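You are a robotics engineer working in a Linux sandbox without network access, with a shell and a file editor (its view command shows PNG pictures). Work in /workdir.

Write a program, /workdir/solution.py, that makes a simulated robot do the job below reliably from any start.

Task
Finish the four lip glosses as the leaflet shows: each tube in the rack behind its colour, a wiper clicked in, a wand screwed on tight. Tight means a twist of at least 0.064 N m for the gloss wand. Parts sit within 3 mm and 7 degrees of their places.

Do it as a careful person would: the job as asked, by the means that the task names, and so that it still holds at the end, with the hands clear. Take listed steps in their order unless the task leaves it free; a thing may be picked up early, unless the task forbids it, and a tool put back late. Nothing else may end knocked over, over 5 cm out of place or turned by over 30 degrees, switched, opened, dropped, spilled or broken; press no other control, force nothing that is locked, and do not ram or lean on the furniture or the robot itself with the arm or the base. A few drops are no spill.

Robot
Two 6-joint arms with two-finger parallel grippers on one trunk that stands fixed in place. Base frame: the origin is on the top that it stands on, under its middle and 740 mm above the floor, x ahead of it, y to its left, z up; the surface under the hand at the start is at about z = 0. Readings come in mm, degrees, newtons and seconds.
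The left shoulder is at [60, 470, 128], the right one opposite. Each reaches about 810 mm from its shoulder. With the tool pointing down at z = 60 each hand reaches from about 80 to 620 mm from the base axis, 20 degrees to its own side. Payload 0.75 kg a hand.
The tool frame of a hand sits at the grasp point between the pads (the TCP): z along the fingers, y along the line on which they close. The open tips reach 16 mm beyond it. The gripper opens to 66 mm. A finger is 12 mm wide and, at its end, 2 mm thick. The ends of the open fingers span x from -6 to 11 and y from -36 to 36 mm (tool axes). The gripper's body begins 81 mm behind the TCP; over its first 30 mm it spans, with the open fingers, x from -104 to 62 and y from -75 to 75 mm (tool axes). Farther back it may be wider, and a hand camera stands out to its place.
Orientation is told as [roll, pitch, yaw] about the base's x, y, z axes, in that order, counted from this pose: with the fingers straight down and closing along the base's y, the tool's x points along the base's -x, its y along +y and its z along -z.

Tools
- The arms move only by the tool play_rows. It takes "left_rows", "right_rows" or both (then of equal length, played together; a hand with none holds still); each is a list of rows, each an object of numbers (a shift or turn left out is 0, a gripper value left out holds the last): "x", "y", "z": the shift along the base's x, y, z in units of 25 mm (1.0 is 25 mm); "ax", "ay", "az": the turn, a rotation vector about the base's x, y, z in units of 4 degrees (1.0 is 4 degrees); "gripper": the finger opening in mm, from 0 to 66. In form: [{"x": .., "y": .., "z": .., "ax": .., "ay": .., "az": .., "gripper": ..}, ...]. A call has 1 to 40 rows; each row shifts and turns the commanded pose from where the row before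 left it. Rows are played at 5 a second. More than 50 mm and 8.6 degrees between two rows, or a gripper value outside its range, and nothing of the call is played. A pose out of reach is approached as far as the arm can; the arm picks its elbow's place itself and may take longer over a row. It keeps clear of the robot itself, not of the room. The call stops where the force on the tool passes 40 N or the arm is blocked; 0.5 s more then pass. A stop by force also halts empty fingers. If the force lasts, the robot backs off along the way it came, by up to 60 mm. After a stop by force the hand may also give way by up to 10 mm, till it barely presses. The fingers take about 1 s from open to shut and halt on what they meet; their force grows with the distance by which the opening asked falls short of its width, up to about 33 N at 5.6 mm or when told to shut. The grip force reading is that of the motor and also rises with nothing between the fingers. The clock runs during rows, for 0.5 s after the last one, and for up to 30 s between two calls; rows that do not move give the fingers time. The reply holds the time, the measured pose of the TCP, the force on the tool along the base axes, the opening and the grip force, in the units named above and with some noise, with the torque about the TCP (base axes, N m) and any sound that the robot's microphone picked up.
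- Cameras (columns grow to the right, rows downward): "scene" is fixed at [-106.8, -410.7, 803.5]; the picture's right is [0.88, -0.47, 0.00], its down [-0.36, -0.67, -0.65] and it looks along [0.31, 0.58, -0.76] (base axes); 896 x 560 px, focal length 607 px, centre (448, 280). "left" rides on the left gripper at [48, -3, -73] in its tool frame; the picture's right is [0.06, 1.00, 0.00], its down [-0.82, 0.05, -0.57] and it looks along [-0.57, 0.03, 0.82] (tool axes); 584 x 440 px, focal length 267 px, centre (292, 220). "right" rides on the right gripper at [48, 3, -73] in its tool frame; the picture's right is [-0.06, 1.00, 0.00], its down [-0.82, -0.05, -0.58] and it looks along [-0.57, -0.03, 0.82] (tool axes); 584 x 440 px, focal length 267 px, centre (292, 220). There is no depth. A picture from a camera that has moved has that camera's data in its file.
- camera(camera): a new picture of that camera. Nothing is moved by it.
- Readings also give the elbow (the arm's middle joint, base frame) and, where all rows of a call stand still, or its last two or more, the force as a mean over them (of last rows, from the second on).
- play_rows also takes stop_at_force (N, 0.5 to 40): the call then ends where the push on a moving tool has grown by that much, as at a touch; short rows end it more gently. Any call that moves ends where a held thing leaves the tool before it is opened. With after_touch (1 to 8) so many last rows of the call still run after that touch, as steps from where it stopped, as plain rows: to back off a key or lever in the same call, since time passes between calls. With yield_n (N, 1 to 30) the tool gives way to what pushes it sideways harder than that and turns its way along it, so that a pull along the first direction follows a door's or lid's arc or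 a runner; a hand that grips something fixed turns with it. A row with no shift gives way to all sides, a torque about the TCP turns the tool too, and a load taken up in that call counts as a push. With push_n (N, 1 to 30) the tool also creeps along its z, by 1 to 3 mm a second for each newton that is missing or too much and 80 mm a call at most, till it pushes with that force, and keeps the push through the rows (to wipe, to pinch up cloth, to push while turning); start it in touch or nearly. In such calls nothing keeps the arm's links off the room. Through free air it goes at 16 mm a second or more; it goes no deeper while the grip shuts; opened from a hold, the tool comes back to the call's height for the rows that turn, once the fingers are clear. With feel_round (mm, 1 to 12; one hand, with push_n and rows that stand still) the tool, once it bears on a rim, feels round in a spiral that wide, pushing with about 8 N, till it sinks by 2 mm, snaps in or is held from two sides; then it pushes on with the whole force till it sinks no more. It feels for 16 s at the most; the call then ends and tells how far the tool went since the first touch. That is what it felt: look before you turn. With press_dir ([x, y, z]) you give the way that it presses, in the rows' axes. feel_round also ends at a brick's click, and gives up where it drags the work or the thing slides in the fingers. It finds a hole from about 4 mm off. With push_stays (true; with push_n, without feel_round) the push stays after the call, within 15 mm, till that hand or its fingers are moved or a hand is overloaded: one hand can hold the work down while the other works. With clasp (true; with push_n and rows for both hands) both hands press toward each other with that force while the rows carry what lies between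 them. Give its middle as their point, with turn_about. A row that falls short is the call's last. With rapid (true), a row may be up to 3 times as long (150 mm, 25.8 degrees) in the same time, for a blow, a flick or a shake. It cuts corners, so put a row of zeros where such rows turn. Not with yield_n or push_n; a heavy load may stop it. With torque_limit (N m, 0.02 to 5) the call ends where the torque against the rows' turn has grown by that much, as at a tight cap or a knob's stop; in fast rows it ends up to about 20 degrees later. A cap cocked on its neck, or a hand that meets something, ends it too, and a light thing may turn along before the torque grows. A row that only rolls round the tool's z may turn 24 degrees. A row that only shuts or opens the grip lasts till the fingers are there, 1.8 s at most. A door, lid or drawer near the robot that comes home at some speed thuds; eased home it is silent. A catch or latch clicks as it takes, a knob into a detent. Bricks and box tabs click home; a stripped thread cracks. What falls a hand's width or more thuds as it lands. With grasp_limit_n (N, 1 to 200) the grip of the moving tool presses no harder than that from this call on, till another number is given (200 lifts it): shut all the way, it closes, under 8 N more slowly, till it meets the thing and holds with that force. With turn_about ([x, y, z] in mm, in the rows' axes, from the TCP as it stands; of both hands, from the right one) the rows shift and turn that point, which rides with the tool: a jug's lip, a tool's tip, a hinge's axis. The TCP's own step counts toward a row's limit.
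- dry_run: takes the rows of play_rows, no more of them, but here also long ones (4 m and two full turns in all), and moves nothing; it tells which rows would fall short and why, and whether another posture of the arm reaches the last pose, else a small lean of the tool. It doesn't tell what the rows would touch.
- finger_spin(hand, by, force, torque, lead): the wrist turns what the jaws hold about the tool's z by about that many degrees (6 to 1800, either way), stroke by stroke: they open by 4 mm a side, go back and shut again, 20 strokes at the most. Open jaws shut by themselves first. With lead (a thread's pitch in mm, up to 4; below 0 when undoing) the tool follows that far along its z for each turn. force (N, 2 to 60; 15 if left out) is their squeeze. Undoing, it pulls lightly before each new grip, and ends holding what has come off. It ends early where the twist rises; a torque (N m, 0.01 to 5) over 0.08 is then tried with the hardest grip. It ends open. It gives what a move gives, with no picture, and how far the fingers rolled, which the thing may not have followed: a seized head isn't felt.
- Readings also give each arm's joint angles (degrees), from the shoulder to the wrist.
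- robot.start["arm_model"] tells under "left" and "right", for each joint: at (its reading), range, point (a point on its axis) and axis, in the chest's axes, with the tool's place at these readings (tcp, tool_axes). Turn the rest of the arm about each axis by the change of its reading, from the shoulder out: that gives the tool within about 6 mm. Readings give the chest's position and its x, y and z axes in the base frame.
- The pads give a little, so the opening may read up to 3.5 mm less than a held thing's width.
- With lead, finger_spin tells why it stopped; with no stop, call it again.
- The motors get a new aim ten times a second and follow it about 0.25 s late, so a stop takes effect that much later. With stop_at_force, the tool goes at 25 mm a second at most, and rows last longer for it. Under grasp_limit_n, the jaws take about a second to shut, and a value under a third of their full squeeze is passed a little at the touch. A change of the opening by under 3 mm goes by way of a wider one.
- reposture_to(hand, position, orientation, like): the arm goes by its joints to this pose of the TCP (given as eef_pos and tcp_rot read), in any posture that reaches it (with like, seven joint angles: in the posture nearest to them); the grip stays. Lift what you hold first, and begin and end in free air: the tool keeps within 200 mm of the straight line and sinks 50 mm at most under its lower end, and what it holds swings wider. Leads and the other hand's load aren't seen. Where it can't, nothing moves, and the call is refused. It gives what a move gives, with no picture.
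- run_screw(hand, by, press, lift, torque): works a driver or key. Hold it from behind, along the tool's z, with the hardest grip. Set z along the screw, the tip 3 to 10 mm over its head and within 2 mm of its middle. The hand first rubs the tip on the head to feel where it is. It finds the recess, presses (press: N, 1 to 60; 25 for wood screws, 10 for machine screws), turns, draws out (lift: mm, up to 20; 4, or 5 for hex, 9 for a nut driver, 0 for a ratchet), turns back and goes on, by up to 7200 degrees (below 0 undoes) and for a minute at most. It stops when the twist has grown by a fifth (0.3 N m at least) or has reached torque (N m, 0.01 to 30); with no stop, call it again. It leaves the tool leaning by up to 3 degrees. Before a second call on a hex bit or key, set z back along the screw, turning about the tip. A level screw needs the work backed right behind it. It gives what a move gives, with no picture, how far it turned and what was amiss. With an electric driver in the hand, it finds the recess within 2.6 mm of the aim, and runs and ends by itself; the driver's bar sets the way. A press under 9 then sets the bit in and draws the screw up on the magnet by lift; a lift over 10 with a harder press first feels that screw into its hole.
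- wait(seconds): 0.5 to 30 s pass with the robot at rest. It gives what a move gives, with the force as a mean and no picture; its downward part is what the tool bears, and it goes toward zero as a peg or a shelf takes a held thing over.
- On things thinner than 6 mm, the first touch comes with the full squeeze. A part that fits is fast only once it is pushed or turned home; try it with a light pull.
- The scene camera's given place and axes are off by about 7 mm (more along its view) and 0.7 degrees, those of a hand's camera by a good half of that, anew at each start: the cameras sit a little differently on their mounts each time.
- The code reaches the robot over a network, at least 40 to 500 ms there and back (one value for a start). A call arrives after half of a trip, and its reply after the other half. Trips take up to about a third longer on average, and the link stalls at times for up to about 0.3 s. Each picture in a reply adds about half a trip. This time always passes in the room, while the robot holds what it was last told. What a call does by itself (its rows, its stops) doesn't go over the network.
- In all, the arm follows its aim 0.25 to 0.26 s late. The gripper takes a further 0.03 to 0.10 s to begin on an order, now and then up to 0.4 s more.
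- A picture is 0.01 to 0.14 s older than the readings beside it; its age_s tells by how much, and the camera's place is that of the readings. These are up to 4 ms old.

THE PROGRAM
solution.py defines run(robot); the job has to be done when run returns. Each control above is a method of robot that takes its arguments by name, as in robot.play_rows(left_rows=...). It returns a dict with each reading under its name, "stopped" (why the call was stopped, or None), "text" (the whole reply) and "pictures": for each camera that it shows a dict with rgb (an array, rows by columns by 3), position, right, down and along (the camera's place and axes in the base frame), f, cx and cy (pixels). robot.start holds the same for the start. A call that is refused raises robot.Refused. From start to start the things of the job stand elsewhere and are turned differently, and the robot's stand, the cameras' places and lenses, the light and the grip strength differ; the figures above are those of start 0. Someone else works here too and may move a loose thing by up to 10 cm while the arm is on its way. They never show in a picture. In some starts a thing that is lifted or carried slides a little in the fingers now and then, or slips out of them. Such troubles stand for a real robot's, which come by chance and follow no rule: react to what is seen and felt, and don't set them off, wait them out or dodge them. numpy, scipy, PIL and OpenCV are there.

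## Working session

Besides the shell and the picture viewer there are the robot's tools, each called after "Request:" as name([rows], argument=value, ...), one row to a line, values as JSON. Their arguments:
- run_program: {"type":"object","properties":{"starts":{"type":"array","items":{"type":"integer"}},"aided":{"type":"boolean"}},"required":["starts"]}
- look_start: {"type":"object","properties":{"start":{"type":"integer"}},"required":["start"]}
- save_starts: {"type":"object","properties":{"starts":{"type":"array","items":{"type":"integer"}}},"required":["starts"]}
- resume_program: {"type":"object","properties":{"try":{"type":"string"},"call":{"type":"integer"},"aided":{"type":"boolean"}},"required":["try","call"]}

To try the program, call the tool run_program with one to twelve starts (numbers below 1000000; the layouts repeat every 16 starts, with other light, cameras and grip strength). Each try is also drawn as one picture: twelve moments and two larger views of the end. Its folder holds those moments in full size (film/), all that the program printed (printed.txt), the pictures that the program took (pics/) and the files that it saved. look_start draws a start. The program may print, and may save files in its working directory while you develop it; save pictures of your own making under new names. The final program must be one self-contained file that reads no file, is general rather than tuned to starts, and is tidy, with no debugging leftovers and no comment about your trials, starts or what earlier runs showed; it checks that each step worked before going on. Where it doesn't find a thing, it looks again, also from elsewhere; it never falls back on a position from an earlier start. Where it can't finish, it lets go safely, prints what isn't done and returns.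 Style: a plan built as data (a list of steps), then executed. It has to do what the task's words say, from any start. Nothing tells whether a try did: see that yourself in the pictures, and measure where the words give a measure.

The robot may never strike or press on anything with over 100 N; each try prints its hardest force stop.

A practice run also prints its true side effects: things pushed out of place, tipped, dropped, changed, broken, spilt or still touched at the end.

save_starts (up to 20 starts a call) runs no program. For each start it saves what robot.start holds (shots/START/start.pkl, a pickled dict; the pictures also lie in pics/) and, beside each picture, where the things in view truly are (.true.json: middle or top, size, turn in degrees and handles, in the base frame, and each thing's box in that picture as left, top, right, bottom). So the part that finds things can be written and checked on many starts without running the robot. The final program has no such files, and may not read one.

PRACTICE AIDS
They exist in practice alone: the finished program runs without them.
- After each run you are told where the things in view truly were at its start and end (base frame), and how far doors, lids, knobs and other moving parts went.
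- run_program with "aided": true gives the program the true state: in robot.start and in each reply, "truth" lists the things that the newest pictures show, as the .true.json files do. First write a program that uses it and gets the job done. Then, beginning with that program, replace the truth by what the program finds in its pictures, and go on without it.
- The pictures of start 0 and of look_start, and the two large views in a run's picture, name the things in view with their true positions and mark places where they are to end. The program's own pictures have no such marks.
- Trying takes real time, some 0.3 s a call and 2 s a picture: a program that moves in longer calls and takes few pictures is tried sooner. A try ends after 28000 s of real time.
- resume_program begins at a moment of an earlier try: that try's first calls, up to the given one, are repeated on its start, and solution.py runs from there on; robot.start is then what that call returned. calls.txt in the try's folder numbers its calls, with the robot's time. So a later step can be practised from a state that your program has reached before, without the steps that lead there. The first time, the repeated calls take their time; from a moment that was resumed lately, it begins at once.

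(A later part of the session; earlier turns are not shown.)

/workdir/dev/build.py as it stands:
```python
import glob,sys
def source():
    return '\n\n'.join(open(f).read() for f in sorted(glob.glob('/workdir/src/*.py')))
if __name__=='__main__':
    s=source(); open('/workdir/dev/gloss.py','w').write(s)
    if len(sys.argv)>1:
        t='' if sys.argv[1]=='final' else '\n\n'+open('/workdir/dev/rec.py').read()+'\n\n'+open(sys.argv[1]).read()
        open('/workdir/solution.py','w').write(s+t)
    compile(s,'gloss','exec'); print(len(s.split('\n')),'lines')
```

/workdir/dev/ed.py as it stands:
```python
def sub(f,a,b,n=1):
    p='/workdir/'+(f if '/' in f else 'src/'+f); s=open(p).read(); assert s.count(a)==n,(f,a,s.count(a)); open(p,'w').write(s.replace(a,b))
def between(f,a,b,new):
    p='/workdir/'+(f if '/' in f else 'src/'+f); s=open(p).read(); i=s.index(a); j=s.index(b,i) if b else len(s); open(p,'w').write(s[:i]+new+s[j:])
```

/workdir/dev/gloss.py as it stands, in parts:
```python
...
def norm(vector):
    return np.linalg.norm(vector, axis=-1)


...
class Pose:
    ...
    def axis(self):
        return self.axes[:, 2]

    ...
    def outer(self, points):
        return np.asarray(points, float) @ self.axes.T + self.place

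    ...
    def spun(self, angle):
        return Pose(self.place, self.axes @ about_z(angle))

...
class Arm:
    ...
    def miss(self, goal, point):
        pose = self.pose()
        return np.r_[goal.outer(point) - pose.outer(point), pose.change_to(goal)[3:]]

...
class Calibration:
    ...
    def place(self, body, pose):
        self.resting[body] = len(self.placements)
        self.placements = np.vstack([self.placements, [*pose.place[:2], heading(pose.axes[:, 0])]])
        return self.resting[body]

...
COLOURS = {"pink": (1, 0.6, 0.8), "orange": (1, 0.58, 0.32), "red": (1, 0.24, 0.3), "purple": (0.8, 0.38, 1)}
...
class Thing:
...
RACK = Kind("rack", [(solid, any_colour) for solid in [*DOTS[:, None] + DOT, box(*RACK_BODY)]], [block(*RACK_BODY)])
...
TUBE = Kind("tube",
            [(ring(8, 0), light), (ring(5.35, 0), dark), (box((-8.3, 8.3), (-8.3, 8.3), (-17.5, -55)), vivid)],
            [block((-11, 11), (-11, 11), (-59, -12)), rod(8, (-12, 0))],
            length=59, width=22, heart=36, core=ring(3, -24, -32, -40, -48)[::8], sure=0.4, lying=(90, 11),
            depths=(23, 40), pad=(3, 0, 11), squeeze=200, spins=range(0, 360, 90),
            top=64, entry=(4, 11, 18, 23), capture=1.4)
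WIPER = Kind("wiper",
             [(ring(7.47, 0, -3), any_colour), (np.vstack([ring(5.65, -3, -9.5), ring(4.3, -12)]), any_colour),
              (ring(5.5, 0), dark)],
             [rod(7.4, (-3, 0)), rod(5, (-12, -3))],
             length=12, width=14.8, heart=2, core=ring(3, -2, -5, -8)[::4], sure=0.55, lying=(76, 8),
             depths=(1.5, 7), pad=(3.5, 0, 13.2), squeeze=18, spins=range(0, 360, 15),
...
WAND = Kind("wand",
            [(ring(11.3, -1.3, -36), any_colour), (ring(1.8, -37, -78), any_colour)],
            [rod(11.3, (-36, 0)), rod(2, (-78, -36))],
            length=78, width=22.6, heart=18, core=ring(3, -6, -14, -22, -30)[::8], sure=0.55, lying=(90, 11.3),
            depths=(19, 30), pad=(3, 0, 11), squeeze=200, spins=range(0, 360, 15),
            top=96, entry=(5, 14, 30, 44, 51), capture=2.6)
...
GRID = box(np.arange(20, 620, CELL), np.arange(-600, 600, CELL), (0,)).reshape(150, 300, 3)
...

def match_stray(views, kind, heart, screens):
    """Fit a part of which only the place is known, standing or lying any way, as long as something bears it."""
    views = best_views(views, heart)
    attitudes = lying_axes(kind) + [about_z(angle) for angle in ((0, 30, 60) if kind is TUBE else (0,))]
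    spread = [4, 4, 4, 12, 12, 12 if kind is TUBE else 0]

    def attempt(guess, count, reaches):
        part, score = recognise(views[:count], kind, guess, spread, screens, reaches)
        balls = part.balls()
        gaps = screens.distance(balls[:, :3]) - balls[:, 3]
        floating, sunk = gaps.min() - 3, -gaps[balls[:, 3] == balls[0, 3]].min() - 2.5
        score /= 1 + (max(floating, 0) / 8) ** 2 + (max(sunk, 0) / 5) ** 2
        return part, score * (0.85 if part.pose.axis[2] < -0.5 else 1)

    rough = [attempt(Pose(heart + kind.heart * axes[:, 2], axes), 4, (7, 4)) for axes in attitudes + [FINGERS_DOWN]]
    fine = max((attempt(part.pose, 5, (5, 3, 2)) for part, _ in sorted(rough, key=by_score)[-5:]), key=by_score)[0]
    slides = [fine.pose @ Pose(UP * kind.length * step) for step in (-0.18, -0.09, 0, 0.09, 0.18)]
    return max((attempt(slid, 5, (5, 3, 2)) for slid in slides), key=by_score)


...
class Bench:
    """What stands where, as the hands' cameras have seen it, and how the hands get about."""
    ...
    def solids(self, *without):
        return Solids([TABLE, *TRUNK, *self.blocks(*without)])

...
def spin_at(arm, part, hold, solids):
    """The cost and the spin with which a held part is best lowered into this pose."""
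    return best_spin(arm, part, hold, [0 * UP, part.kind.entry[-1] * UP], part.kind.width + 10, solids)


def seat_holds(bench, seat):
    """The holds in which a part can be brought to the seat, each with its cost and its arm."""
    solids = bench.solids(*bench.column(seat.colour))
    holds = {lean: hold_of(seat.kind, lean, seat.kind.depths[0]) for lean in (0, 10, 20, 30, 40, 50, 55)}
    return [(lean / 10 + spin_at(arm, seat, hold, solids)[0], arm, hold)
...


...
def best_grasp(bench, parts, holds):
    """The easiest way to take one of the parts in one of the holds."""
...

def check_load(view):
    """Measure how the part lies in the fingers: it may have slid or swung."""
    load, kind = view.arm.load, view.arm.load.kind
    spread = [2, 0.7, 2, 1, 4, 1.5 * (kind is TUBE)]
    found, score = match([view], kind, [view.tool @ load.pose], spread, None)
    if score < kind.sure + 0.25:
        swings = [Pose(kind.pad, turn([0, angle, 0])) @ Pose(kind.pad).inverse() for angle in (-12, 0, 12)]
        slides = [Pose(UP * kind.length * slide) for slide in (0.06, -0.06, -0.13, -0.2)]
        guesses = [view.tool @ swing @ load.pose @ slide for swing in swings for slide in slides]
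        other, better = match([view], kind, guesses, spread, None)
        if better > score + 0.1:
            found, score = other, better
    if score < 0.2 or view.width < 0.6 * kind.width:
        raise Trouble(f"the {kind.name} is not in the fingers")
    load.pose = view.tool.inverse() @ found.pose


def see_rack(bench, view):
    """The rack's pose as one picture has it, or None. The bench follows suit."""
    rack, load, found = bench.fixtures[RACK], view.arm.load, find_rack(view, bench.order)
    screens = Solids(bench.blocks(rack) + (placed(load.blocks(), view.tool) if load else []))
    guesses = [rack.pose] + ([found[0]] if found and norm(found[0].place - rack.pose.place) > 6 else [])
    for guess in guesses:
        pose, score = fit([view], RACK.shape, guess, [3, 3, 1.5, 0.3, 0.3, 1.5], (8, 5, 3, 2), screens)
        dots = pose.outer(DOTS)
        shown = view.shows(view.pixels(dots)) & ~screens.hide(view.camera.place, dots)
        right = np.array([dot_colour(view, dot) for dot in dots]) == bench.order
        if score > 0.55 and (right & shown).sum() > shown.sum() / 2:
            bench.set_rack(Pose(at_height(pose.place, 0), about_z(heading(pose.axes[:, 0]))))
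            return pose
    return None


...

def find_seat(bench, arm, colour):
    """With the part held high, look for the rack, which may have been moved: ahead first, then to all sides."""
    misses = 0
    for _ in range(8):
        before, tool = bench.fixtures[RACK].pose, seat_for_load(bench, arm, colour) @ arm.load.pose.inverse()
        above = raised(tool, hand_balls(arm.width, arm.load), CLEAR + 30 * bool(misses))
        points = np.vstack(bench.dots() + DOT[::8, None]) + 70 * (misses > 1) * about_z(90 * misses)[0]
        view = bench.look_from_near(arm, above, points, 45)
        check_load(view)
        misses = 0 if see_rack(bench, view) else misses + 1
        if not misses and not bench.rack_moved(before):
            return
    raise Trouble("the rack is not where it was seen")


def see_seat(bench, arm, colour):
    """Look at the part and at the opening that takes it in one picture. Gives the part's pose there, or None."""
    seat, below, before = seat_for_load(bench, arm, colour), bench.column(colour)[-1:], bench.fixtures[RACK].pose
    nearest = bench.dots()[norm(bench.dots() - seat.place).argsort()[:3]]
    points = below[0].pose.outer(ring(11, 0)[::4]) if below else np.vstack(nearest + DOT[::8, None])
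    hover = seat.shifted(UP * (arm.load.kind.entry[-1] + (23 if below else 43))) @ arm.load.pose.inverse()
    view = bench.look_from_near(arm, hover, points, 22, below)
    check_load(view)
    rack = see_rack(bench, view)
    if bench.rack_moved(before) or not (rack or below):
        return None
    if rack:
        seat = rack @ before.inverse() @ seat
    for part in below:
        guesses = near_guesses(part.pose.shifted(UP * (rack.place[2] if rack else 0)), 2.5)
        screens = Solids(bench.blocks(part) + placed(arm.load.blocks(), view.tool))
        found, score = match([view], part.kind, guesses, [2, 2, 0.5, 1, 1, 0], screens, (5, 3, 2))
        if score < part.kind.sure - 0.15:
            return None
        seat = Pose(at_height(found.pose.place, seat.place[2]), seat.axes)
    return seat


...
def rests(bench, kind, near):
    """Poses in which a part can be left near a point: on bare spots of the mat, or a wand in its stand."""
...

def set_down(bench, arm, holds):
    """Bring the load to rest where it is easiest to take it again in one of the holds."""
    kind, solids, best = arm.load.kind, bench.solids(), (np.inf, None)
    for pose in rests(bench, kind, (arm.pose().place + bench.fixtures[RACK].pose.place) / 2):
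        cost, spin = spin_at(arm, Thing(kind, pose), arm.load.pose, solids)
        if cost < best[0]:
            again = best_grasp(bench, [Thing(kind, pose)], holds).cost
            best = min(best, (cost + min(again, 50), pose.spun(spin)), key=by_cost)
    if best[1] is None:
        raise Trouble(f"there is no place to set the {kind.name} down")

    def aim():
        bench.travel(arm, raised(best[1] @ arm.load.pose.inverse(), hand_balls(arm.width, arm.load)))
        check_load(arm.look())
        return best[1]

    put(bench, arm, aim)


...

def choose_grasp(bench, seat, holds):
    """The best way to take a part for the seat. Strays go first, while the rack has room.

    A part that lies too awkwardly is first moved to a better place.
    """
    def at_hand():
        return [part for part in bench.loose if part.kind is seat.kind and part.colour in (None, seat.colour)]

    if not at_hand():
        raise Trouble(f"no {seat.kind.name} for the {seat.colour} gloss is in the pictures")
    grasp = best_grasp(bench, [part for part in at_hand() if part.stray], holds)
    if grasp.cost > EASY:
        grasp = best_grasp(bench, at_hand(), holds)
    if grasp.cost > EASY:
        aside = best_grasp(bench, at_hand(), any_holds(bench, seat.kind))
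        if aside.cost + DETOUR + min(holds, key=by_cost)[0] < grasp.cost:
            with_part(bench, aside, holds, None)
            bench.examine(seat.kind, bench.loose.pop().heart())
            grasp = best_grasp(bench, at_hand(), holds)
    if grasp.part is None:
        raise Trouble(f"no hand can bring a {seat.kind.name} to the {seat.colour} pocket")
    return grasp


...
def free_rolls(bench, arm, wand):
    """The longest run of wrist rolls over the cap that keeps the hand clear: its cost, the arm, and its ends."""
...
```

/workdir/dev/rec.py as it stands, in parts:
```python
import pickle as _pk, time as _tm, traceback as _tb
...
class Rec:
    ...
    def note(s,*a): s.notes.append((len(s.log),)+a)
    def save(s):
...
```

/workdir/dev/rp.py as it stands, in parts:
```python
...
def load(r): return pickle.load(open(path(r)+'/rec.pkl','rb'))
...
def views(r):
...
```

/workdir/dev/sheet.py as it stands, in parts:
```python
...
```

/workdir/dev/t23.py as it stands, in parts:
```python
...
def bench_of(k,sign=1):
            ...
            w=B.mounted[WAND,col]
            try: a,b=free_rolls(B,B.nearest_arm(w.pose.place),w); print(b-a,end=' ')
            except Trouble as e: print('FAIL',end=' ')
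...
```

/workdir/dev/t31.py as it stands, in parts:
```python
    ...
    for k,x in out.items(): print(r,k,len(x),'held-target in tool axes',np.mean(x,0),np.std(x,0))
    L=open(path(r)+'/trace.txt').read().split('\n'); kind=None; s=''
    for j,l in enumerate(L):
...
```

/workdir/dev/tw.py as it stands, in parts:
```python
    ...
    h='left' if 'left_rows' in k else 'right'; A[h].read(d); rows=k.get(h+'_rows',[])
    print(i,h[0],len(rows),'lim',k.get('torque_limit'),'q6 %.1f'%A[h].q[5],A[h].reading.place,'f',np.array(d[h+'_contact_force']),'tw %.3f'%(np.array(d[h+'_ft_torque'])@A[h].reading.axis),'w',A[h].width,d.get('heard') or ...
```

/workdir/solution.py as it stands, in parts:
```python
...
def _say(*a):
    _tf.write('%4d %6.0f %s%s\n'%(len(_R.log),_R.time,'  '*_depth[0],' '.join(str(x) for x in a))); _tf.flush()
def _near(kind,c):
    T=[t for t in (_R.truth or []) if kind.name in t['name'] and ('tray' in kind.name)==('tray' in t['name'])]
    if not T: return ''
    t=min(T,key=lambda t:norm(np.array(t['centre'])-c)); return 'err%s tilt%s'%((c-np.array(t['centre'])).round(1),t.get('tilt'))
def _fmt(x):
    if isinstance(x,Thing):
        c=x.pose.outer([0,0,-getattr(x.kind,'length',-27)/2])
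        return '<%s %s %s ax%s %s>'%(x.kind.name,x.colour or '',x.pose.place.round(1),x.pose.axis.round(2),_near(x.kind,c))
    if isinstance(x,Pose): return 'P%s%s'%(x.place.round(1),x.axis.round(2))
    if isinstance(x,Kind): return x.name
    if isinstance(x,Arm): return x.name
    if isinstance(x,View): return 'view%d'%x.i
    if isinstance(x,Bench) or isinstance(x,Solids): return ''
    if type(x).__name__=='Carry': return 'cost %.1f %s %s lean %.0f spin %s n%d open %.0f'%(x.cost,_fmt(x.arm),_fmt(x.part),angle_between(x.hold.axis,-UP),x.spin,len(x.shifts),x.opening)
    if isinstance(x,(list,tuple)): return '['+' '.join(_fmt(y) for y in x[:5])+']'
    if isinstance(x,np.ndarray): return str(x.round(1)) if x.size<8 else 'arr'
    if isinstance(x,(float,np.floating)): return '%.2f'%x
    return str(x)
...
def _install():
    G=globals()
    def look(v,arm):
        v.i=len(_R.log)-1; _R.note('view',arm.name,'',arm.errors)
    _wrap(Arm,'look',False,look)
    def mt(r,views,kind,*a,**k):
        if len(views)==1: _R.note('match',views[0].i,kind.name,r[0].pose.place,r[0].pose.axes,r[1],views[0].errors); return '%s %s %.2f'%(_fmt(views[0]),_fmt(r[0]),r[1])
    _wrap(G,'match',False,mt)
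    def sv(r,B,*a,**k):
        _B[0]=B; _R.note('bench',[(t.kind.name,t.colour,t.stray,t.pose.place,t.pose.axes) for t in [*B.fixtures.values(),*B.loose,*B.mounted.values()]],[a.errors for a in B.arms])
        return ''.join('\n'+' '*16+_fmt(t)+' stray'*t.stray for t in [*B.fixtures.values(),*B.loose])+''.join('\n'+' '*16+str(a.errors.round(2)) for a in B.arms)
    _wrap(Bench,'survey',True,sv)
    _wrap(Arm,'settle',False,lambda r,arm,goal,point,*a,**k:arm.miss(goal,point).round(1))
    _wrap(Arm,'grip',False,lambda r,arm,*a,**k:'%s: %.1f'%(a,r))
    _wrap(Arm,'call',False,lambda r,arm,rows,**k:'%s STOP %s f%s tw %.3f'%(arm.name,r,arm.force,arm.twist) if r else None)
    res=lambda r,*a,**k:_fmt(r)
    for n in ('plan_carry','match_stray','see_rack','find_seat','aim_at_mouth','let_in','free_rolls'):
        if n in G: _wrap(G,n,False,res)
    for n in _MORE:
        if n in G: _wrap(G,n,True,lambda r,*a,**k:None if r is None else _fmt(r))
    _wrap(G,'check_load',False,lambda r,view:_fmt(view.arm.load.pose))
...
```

```bash
cd /workdir/dev; export OMP_NUM_THREADS=1
cat > trace.py <<'EOF'
# ---- development tracer
_R=None; _depth=[0]; _tf=None; _B=[None]
def _say(*a):
    _tf.write('%4d %6.0f %s%s\n'%(len(_R.log),_R.time,'  '*_depth[0],' '.join(str(x) for x in a))); _tf.flush()
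def _near(kind,c):
    T=[t for t in (_R.truth or []) if kind.name in t['name'] and ('tray' in kind.name)==('tray' in t['name'])]
    if not T: return ''
    t=min(T,key=lambda t:norm(np.array(t['centre'])-c)); return 'err%s tilt%s'%((c-np.array(t['centre'])).round(1),t.get('tilt'))
def _fmt(x):
    if isinstance(x,Thing):
        c=x.pose.outer([0,0,-getattr(x.kind,'length',-27)/2])
        return '<%s %s %s ax%s %s>'%(x.kind.name,x.colour or '',x.pose.place.round(1),x.pose.axis.round(2),_near(x.kind,c))
    if isinstance(x,Pose): return 'P%s%s'%(x.place.round(1),x.axis.round(2))
    if isinstance(x,Kind): return x.name
    if isinstance(x,Arm): return x.name
    if isinstance(x,View): return 'view%d'%x.i
    if isinstance(x,Bench) or isinstance(x,Solids) or callable(x): return ''
    if isinstance(x,Grasp):
        if x.part is None: return 'none'
        return 'cost %.1f %s %s lean %.0f spin %s n%d open %.0f'%(x.cost,_fmt(x.arm),_fmt(x.part),np.degrees(np.arctan2(-x.hold.axis[0],-x.hold.axis[2])),x.spin,len(x.shifts),x.opening)
    if isinstance(x,(list,tuple)): return '['+' '.join(_fmt(y) for y in x[:5])+']'
    if isinstance(x,np.ndarray): return str(x.round(1)) if x.size<8 else 'arr'
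    if isinstance(x,(float,np.floating)): return '%.2f'%x
    return str(x)
def _wrap(owner,name,before=True,after=None):
    f=owner[name] if isinstance(owner,dict) else getattr(owner,name)
    def g(*a,**k):
        if before: _say(name,*[_fmt(x) for x in a if not (isinstance(x,list) and len(x)>5)])
        _depth[0]+=1
        try: r=f(*a,**k)
        except Exception as e:
            _depth[0]-=1; _say(name,'RAISED',repr(e)); raise
        _depth[0]-=1
        if after: 
            t=after(r,*a,**k)
            if t is not None: _say(name,'->',t)
        return r
    g.__name__=name
    if isinstance(owner,dict): owner[name]=g
    else: setattr(owner,name,g)
def _install():
    G=globals()
    def look(v,arm):
        v.i=len(_R.log)-1; _R.note('view',arm.name,'',arm.errors)
    _wrap(Arm,'look',False,look)
    def mt(r,views,kind,*a,**k):
        if len(views)==1: _R.note('match',views[0].i,kind.name,r[0].pose.place,r[0].pose.axes,r[1],views[0].errors); return '%s %s %.2f'%(_fmt(views[0]),_fmt(r[0]),r[1])
    _wrap(G,'match',False,mt)
    def sv(r,B,*a,**k):
        _B[0]=B; _R.note('bench',[(t.kind.name,t.colour,t.stray,t.pose.place,t.pose.axes) for t in [*B.fixtures.values(),*B.loose,*B.mounted.values()]],[a.errors for a in B.arms])
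        return ''.join('\n'+' '*16+_fmt(t)+' stray'*t.stray for t in [*B.fixtures.values(),*B.loose])+''.join('\n'+' '*16+str(a.errors.round(2)) for a in B.arms)
    _wrap(Bench,'survey',True,sv)
    _wrap(Bench,'examine',True,lambda r,B,*a:'%d views, last loose %s'%(len(r),_fmt(B.loose[-1]) if B.loose else ''))
    _wrap(Arm,'settle',False,lambda r,arm,goal,point,*a,**k:arm.miss(goal,point).round(1))
    _wrap(Arm,'grip',False,lambda r,arm,*a,**k:'%s: %.1f'%(a,r))
    def call(r,arm,rows,**k):
        d=_R.log[-1][2]
        if r or d.get('heard'): return '%s STOP %s f%s heard %s'%(arm.name,str(r)[:70],d[arm.name+'_contact_force'],d.get('heard'))
    _wrap(Arm,'call',False,call)
    res=lambda r,*a,**k:_fmt(r)
    for n in ('choose_grasp','match_stray','see_rack','see_seat','free_rolls','release'): _wrap(G,n,False,res)
    for n in ('mount','click','tighten','find_seat','set_down','let_go','take'): _wrap(G,n,True)
    _wrap(G,'check_load',False,lambda r,view:_fmt(view.arm.load.pose))
    _wrap(G,'let_in',False,lambda r,B,arm,seat:'%s off %s'%(r,((arm.pose()@arm.load.pose).place-seat.place).round(1)))
_src_run=run
def run(robot):
    global _R,_tf
    _R=Rec(robot); _tf=open('trace.txt','w'); _install()
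    if '_fault' in globals(): _fault()
    try: _src_run(_R)
    except Exception: _tb.print_exc(); _say(_tb.format_exc())
    finally: _R.save()
EOF
python - <<'EOF'
from ed import *
between('dev/t23.py',"if __name__=='__main__':",None,'''def lean_of(g): return np.degrees(np.arctan2(-g.hold.axis[0],-g.hold.axis[2]))
def show(g): return '%s%.0f:%.0f%s%s%s'%(g.arm.name[0].upper(),lean_of(g),g.cost,'*'*int(g.part.stray),'d'*(len(g.shifts)>1),'n'*(g.opening<g.part.kind.width+8))
if __name__=='__main__':
  import gloss as G
  def fake_with(B,g,holds,colour):
      B.loose.remove(g.part); kind=g.part.kind; best=(np.inf,None); solids=B.solids()
      for pose in rests(B,kind,(g.part.pose.place+B.fixtures[RACK].pose.place)/2):
          cost,spin=spin_at(g.arm,Thing(kind,pose),g.hold,solids)
          if cost<best[0]:
              best=min(best,(cost+min(best_grasp(B,[Thing(kind,pose)],holds).cost,50),pose.spun(spin)),key=by_cost)
      print('(shunt',show(g),'to',None if best[1] is None else (best[1].place.round().tolist(),best[1].axis.round(1).tolist()),'%.0f)'%best[0],end=' ')
      p=Thing(kind,best[1],g.part.colour); p.stray=True; B.loose+=[p,p]
  G.with_part=fake_with; Bench.examine=lambda *a:None
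  for k in map(int,sys.argv[1:]):
    for sign in ((1,-1) if k in(3,5,6,10,13) else (1,)):
        B=bench_of(k,sign); t0=time.time(); print(k,sign,end=' ')
        pts=GRID[::10,::10].reshape(-1,3); B.bare=pts[(np.abs(pts[:,1])<450)&(pts[:,0]>80)&(pts[:,0]<520)]
        for kind in (TUBE,WIPER,WAND):
            for col in COLOURS:
                seat=B.seat(kind,col)
                try:
                    c=choose_grasp(B,seat,seat_holds(B,seat)); B.loose.remove(c.part); print(show(c),end=' ')
                except Trouble as e: print('FAIL',str(e)[:12],end=' ')
                B.mounted[kind,col]=seat
            print('|',end=' ')
        for col in COLOURS:
            c,arm,a,b=min((free_rolls(B,arm,B.mounted[WAND,col]) for arm in B.arms),key=by_cost); print('%s%d'%(arm.name[0],b-a),end=' ')
        print('%.0fs'%(time.time()-t0),flush=True)
''')
EOF
cat rp.py; python build.py; (timeout 550 python t23.py 0 1 2 3 4 5 6 7 > /tmp/a.txt 2>&1 &  timeout 550 python t23.py 8 9 10 11 12 13 14 15 > /tmp/b.txt 2>&1; wait); cat /tmp/a.txt /tmp/b.txt
```

```text
import pickle,glob,sys
import gloss
from gloss import *
from sheet import sheet,lab
np.set_printoptions(precision=2,suppress=True,linewidth=190)
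def path(r): return r if '/' in r else '/workdir/runs/'+r
def load(r): return pickle.load(open(path(r)+'/rec.pkl','rb'))
def decode(d):
    d=dict(d); d['pictures']={c:{**p,'rgb':cv2.imdecode(p['rgb'],1)} for c,p in d['pictures'].items()}; return d
class Fake:
    def __init__(s,D): s.start=D['start']; s.next=None
    def camera(s,camera): return s.next
def views(r):
    D=load(r); F=Fake(D); A={h:Arm(F,h) for h in('left','right')}; V=[]; tags={n[0]:n[3] for n in D['notes'] if n[1]=='view'}
    for i,(name,k,d) in enumerate(D['log']):
        if name=='camera':
            F.next=decode(d); v=A[k['camera']].look(); v.tag=tags.get(i+1,''); v.truth=d.get('truth',[]); v.i=i; V.append(v)
        elif 'left_eef_pos' in d:
            for a in A.values(): a.read(d)
    return A,V,D
def u8(v): return np.clip(v.rgb*1.15,0,255).astype('u1')
def zoom(v,P,k=4,w=70,dots=(),raw=False):
    c=v.pixels(np.array(P,float)); x,y=(c-w).round().astype(int)
    im=cv2.warpAffine(u8(v),np.array([[k,0,-x*k+(k-1)/2],[0,k,-y*k+(k-1)/2]],float),(2*w*k,2*w*k),flags=cv2.INTER_CUBIC)
    for px,col in dots:
        for u in np.atleast_2d(px):
            q=((u-[x,y])*k+(k-1)/2)
            if np.abs(q).max()<5000: cv2.circle(im,tuple(q.round().astype(int).tolist()),1,col,-1)
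    return im
def outl(v,shape,pose): return np.vstack([v.pixels(v.outline(pose.outer(s[0]))[0]) for s in shape])
def things(V,name):
    T=[]
    for v in V:
        for t in v.truth:
            if name in t['name'] and not any(norm(np.array(u['centre'])-t['centre'])<8 for u in T): T.append(t)
    return T
def tpose(t): return Pose([t['centre'][0],t['centre'][1],0],about_z(t['yaw']))
1878 lines
0 1 L-0:2 L-0:3 L-0:2 L-0:3 | L-0:2 L-0:2 L-0:2 L-0:3 | L10:5* R50:11*d L30:8 R30:7 | l280 l280 l280 l280 14s
1 1 L-0:3 L-0:3 L-0:2 L-0:2 | L-0:3* L-0:2 L-0:2 (shunt L-80:3* to ([94.0, 160.0, 8.0], [-1.0, 0.0, 0.2]) 13) L40:10* | R-0:3 R10:4 R20:6 (shunt R90:21*n to ([259.0, -400.0, 11.0], [1.0, 0.0, 0.0]) 13) R50:10* | l70 l280 l280 l280 103s
2 1 L-0:4 L-0:3 L-0:3 L-0:3 | L-0:4 L-0:3 L-0:2 L-0:2 | R10:4 R10:5 R10:5 R10:6 | l280 l280 l280 l280 16s
3 1 L10:5 L-0:4 L-0:3 L-0:3 | L10:4 L-0:3 L-0:3 FAIL no wiper for | R-0:2 R-0:3 R20:5 (shunt R-90:5* to ([160.0, 34.0, 11.0], [-0.5, 0.9, 0.0]) 17) L55:13* | r280 r280 l280 l280 63s
3 -1 L10:5 L-0:4 L-0:3 L-0:3 | L10:4 L-0:3 L-0:3 FAIL no wiper for | R55:16* R-0:3 R20:5 R20:8 | r280 r280 l280 l280 17s
4 1 L-0:4 L-0:3 L-0:3 L-0:2 | L-0:3 L-0:3 L-0:2 L-0:2 | L40:8 R40:9 R40:9 (shunt R80:5*d to ([221.0, 40.0, 11.0], [-1.0, 0.0, 0.0]) 14) L50:10* | l280 l280 l280 l280 70s
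5 1 L-0:3 L-0:3 L-0:4 L10:5 | L-0:2 L-0:3 L-0:3 L10:4 | R-0:3 R-0:3 R-0:3 (shunt R90:2*d to ([101.0, -160.0, 11.0], [-1.0, 0.0, 0.0]) 13) R50:10* | l180 l280 r280 r280 71s
5 -1 L-0:3 L-0:3 L-0:4 L10:5 | L-0:2 L-0:3 L-0:3 L10:4 | R-0:3 R-0:3 R-0:3 (shunt R-90:4* to ([101.0, -200.0, 11.0], [-1.0, 0.0, 0.0]) 13) R50:10* | l180 l280 r280 r280 86s
6 1 L-0:3 L-0:3 L-0:3 L-0:3 | L-0:2 L-0:2 L-0:3 L-0:3 | L20:5 L30:7 R20:5 (shunt R-90:2* to ([254.0, -340.0, 11.0], [0.9, -0.5, 0.0]) 12) R50:10* | l280 l280 l280 l280 72s
6 -1 L-0:3 L-0:3 L-0:3 L-0:3 | L-0:2 L-0:2 L-0:3 L-0:3 | R50:11* L20:5 R20:5 R10:4 | l280 l280 l280 l280 15s
7 1 L-0:3 L-0:3 L-0:4 L20:6 | L50:11* L-0:2 L-0:4 L20:6 | R50:11*d R10:4 R-0:3 R-0:2 | l280 l280 r280 r280 21s
8 1 L-0:3 L-0:3 L-0:3 L-0:3 | L-0:3* L-0:2 L-0:2 L-0:3 | R20:5 R20:6 R20:6 R20:6 | l280 l280 l280 l280 17s
9 1 L-0:3 L-0:4 L10:6 L30:9 | L-0:5* L-0:4 L10:5 L20:6 | R20:5 R-0:3 R-0:2 R-0:2 | l280 r280 r280 r280 15s
10 1 L-0:3 L-0:3 L-0:3 L-0:3 | L-0:2 L-0:2 L-0:3 L-0:3 | R-0:3 R10:4 R20:6 (shunt R90:2* to ([61.0, -160.0, 11.0], [-1.0, 0.0, 0.0]) 14) R50:11* | l280 l280 l280 l280 58s
10 -1 L-0:3 L-0:3 L-0:3 L-0:3 | L-0:2 L-0:2 L-0:3 L-0:3 | R-0:3 R10:4 R20:6 (shunt R-90:2* to ([259.0, -80.0, 11.0], [1.0, 0.0, 0.0]) 14) R50:12* | l280 l280 l280 l280 61s
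11 1 L10:5 L-0:4 L-0:3 L-0:3 | L10:5* L-0:3 L-0:3 L-0:2 | R-0:2 R-0:3 R10:4 (shunt R-90:5* to ([120.0, 74.0, 11.0], [-0.5, 0.9, 0.0]) 16) L50:13* | r280 r280 l280 l280 81s
12 1 L-0:4 L-0:3 L-0:3 L-0:3 | L10:7* L-0:3 L-0:3 L-0:3 | R-0:2 R-0:3 R10:4 R20:6 | r280 l280 l280 l280 22s
13 1 L20:6 L-0:4 L-0:3 L-0:2 | L10:5 L-0:3 L-0:2 L-0:2 | R-0:3 R10:4 R10:5 (shunt R-105:4* to ([66.0, -260.0, 11.0], [-0.9, 0.5, 0.0]) 13) R50:10* | r280 l280 l280 l280 88s
13 -1 L20:6 L-0:4 L-0:3 L-0:2 | L10:5 L-0:3 L-0:2 L-0:2 | R50:10* R10:4 R10:5 R20:6 | r280 l280 l280 l280 21s
14 1 L20:8 L10:6 L-0:3 L-0:3 | L20:6 L10:5 L-0:3 L-0:3 | R-0:3* R-0:2 R-0:3 R-0:3 | r280 r280 r280 l280 22s
15 1 L-0:4 L10:5 L10:5 L20:6 | L-0:3 L-0:4 L10:5 L20:6 | R-0:2 R-0:2 R-0:2 R-0:2 | r160 r280 r280 r280 25s
```

```bash
cd /workdir/dev; export OMP_NUM_THREADS=1; cat t21.py | head -40; (timeout 550 python t22.py 0 1 2 4 > /tmp/a.txt 2>&1 &  timeout 550 python t22.py 7 11 12 14 > /tmp/b.txt 2>&1; wait); cat /tmp/a.txt /tmp/b.txt
```

```text
from t4 import *
import os
def setup(r,trays=True):
    A,V,C,order=calib('012_start'+r); W=[v for v in V if v.tag in('survey','rack')]; n=len(C.placements)-1
    T=find_trays(W); fixed=[]
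    for k in (TUBE_TRAY,WAND_TRAY):
        t=things(V,k.name)[0]; c=np.array(t['centre']); p=min(T,key=lambda p:norm(p.place-c)); d=wrap(t['yaw']-heading(p.axes[:,0]),90); fixed.append(Thing(k,p@Pose([0,0,0],about_z(t['yaw']-heading(p.axes[:,0])-d))))
    rk=lambda:Pose([*C.placements[n,:2],0],about_z(C.placements[n,2]))
    if trays:
      for t in fixed: C.see_outline(W,t,Solids([b for u in fixed for b in u.blocks()[1:]]+Thing(RACK,rk()).blocks()))
    for v in V: v.aim()
    return A,V,W,C,[Thing(RACK,rk())]+fixed
if __name__=='__main__':
 for r in sys.argv[1:]:
  for tr in (0,1):
    A,V,W,C,fixed=setup(r,tr); screens=Solids([b for t in fixed for b in t.blocks()]); out=[]
    for kind in (TUBE,WIPER,WAND):
        tray=[t for t in fixed if t.kind is SLOTS[kind][0]][0]; TT=[t for t in things(V,kind.name) if 'tray' not in t['name']]; S=[];E=[];Z=[]
        for s in SLOTS[kind][1]:
            g=tray.pose@Pose(s); vs=best_views(W,g.place); p,sc=fit(vs,kind.shape,g,[2,2,3,3,3,2*(kind is TUBE)],(5,3,2),screens)
            e=min((p.outer([0,0,-kind.length/2])-t['centre'] for t in TT),key=norm)
            if norm(e)<9 and sc>.3:
                S.append(sc);E.append(e)
                cv=[v for v in V if v.tag not in('survey','rack') and norm(v.camera.place-p.place)<230 and v.shows(v.pixels(p.place)[None])[0]]
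                if len(cv)>1: Z.append(fit(cv,kind.shape,p,[3,3,5,3,3,0],(6,4,3,2),screens)[0].place[2]-s[2])
        out.append('%s %.2f %s %s'%(kind.name,np.mean(S),np.mean(E,0).round(1),np.round(np.mean(Z),1) if Z else ''))
    print(r,tr,'%.0f'%C.cost,[len(x) for x in C.rows.values()],' | '.join(out))
0 bare 194
   tube 0.52 | 0.59 | 0.63 | 0.67   wiper 0.77 | 0.82 | 0.87 | 0.89   wand 0.05 EMPTY | 0.79 | 0.78 | 0.06 EMPTY
      wand [ 246. -261.   13.] 0.80 tilt 92 (array([-9.5, -1.9, -2. ]), 92) close 3 0.79 tilt 89 az 173 [-9.2 -1.6 -1. ]
      wand [ 232. -257.   29.] 0.72 tilt 87 (array([-9.7, -1.6, -3.1]), 92) close 3 0.78 tilt 89 az 173 [-9.2 -1.6 -1. ]
      wand [270. -30.  69.] 0.84 tilt 4 (array([-6. , -1.4, -0.2]), 3) close 3 0.85 tilt 4 az -83 [-5.8 -1.6  0.1]
      wand [271. -23.  44.] 0.26 tilt 81 (array([-10.4, -12.3,   9.4]), 3) close 2 0.49 tilt 14 az -85 [-6.1  4.6  0.8]
      wand [ 241. -247.   51.] 0.26 tilt 85 (array([-8.5,  9.3, 18. ]), 92) close 3 0.18 tilt 81 az 156 [-9.5  1.8 10. ]
      false wand [0.15]
1 bare 209
   tube 0.66 | 0.62 | 0.70 | 0.68   wiper 0.06 EMPTY | 0.71 | 0.79 | 0.00 EMPTY   wand 0.00 EMPTY | 0.83 | 0.74 | 0.78
      wand [148. -28.  12.] 0.77 tilt 93 (array([ 0.3, -0.7, -1.5]), 90) close 2 0.80 tilt 86 az -176 [ 0.6 -0.1 -1.3]
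      wand [129. -35.  13.] 0.78 tilt 93 (array([ 0.3, -0.7, -1.5]), 90) close 2 0.80 tilt 86 az -176 [ 0.6 -0.1 -1.3]
      wand [140. -18.  36.] 0.32 tilt 93 (array([ 1.9, 11.1, 22.3]), 90) close 2 0.27 tilt 84 az -89 [-20.   19.8  22.8]
      false wand [0.02, 0.26, 0.12]
      wiper [183. 251.  16.] 0.86 tilt 2 (array([ 4.8, -0.9, -0.7]), 0) close 7 0.88 tilt 3 az -89 [ 4.5 -0.2 -0.1]
      wiper [199. 415.  12.] 0.73 tilt 85 (array([ 7.7, -1. , -2. ]), 72) close 4 0.64 tilt 72 az 173 [ 5.9 -0.3  1.2]
      false wiper [0.32, 0.1, 0.38, 0.08]
2 bare 228
   tube 0.62 | 0.56 | 0.67 | 0.67   wiper 0.81 | 0.77 | 0.80 | 0.80   wand 0.77 | 0.77 | 0.77 | 0.04 EMPTY
      wand [ 255. -362.   63.] 0.82 tilt 7 (array([-4.9, -1.3,  0. ]), 7) 
      wand [ 254. -363.   88.] 0.82 tilt 7 (array([-4.9, -1.3,  0. ]), 7) 
      wand [ 249. -342.   75.] 0.18 tilt 10 (array([-11.2,  14.3,  17.2]), 7) 
      wand [ 256. -365.   37.] 0.84 tilt 8 (array([-5.1, -1.2, -0.3]), 7) 
      false wand [0.03, 0.06]
4 bare 185
   tube 0.57 | 0.50 | 0.53 | 0.57   wiper 0.64 | 0.69 | 0.71 | 0.75   wand 0.01 EMPTY | 0.79 | 0.66 | 0.66
      wand [302. -80.  15.] 0.74 tilt 89 (array([ 0. ,  2.5, -2.8]), 90) close 3 0.87 tilt 90 az 32 [ 0.6  3.1 -0.8]
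      wand [321. -64.  16.] 0.74 tilt 89 (array([ 0. ,  2.5, -2.7]), 90) close 3 0.87 tilt 90 az 32 [ 0.6  3.1 -0.8]
      wand [307. -65.  36.] 0.32 tilt 90 (array([-3.1,  7.9, 22.9]), 90) close 4 0.24 tilt 75 az -30 [ 0.5 26.2 13. ]
      wand [292. -64.  20.] 0.34 tilt 9 (array([  4.9,  17.2, -13.8]), 90) close 3 0.38 tilt 70 az -8 [-1.4 21.4  1.3]
      false wand [0.13, 0.13]
7 bare 234
   tube 0.62 | 0.56 | 0.65 | 0.63   wiper 0.09 EMPTY | 0.73 | 0.77 | 0.81   wand 0.84 | 0.08 EMPTY | 0.83 | 0.82
      wand [ 241. -241.   14.] 0.86 tilt 91 (array([-1.9,  0.8, -1.9]), 90) close 5 0.87 tilt 90 az 177 [-2.   1.1 -1. ]
      wand [ 220. -239.   14.] 0.86 tilt 91 (array([-1.9,  0.8, -1.9]), 90) close 4 0.87 tilt 90 az 177 [-2.   1.1 -1. ]
      false wand [0.37, 0.1, 0.04, 0.06]
      wiper [237. 412.  16.] 0.82 tilt 77 (array([ 3.1,  4.2, -3.9]), 78) close 4 0.61 tilt 72 az 97 [ 2.3  2.1 -1.4]
      wiper [256. 223.   7.] 0.52 tilt 87 (array([ 2.9,  1.7, -0.5]), 0) close 2 0.90 tilt 2 az -75 [ 2.3  0.8 -0.8]
      false wiper [0.21, 0.03, 0.01, 0.04]
11 bare 223
   tube 0.69 | 0.63 | 0.69 | 0.74   wiper 0.00 EMPTY | 0.89 | 0.88 | 0.89   wand 0.85 | 0.81 | 0.81 | 0.03 EMPTY
      wand [ 203. -378.   14.] 0.80 tilt 91 (array([ 1.3, -0.6, -1.3]), 91) close 3 0.81 tilt 89 az -169 [ 1.  -0.8  0.5]
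      wand [ 210. -363.   30.] 0.48 tilt 74 (array([-0.1,  7.3,  7.3]), 91) close 3 0.20 tilt 77 az 179 [6.8 8.8 1. ]
      false wand [0.01, 0.02, 0.02, 0.01]
      wiper [232. 361.  13.] 0.86 tilt 4 (array([ 1.7,  0.2, -0.7]), 0) close 4 0.91 tilt 0 az 35 [ 1.3 -0.3 -0.6]
      wiper [257. 174.   9.] 0.44 tilt 68 (array([ 2.4,  0.2, -9.5]), 0) close 2 0.69 tilt 92 az 5 [ 2.7 -1.9 -1.2]
      false wiper [0.32, 0.0, 0.51, 0.02]
12 bare 234
   tube 0.55 | 0.63 | 0.55 | 0.50   wiper 0.58 | 0.00 EMPTY | 0.73 | 0.79   wand 0.81 | 0.78 | 0.77 | 0.76
      wiper [230. 281.  12.] 0.71 tilt 28 (array([-4.8, -0.2, -1.6]), 11) close 6 0.90 tilt 14 az 3 [-3.7  0.8 -0.2]
      false wiper [0.03, 0.33, 0.63, 0.27, 0.03]
14 bare 220
   tube 0.56 | 0.56 | 0.66 | 0.71   wiper 0.67 | 0.78 | 0.80 | 0.81   wand 0.77 | 0.73 | 0.75 | 0.15 EMPTY
      wand [ 277. -366.   65.] 0.77 tilt 8 (array([ 2.1, -1. , -0.7]), 11) close 4 0.74 tilt 11 az 87 [ 2.6 -2.2 -0.2]
      wand [ 279. -372.   40.] 0.75 tilt 8 (array([ 1.6, -0.6, -0.6]), 11) close 4 0.74 tilt 11 az 87 [ 2.6 -2.2 -0.2]
      false wand [0.27, 0.17, 0.26, 0.02]
```

```bash
cd /workdir/dev; python build.py trace.py
```

```text
1878 lines
```

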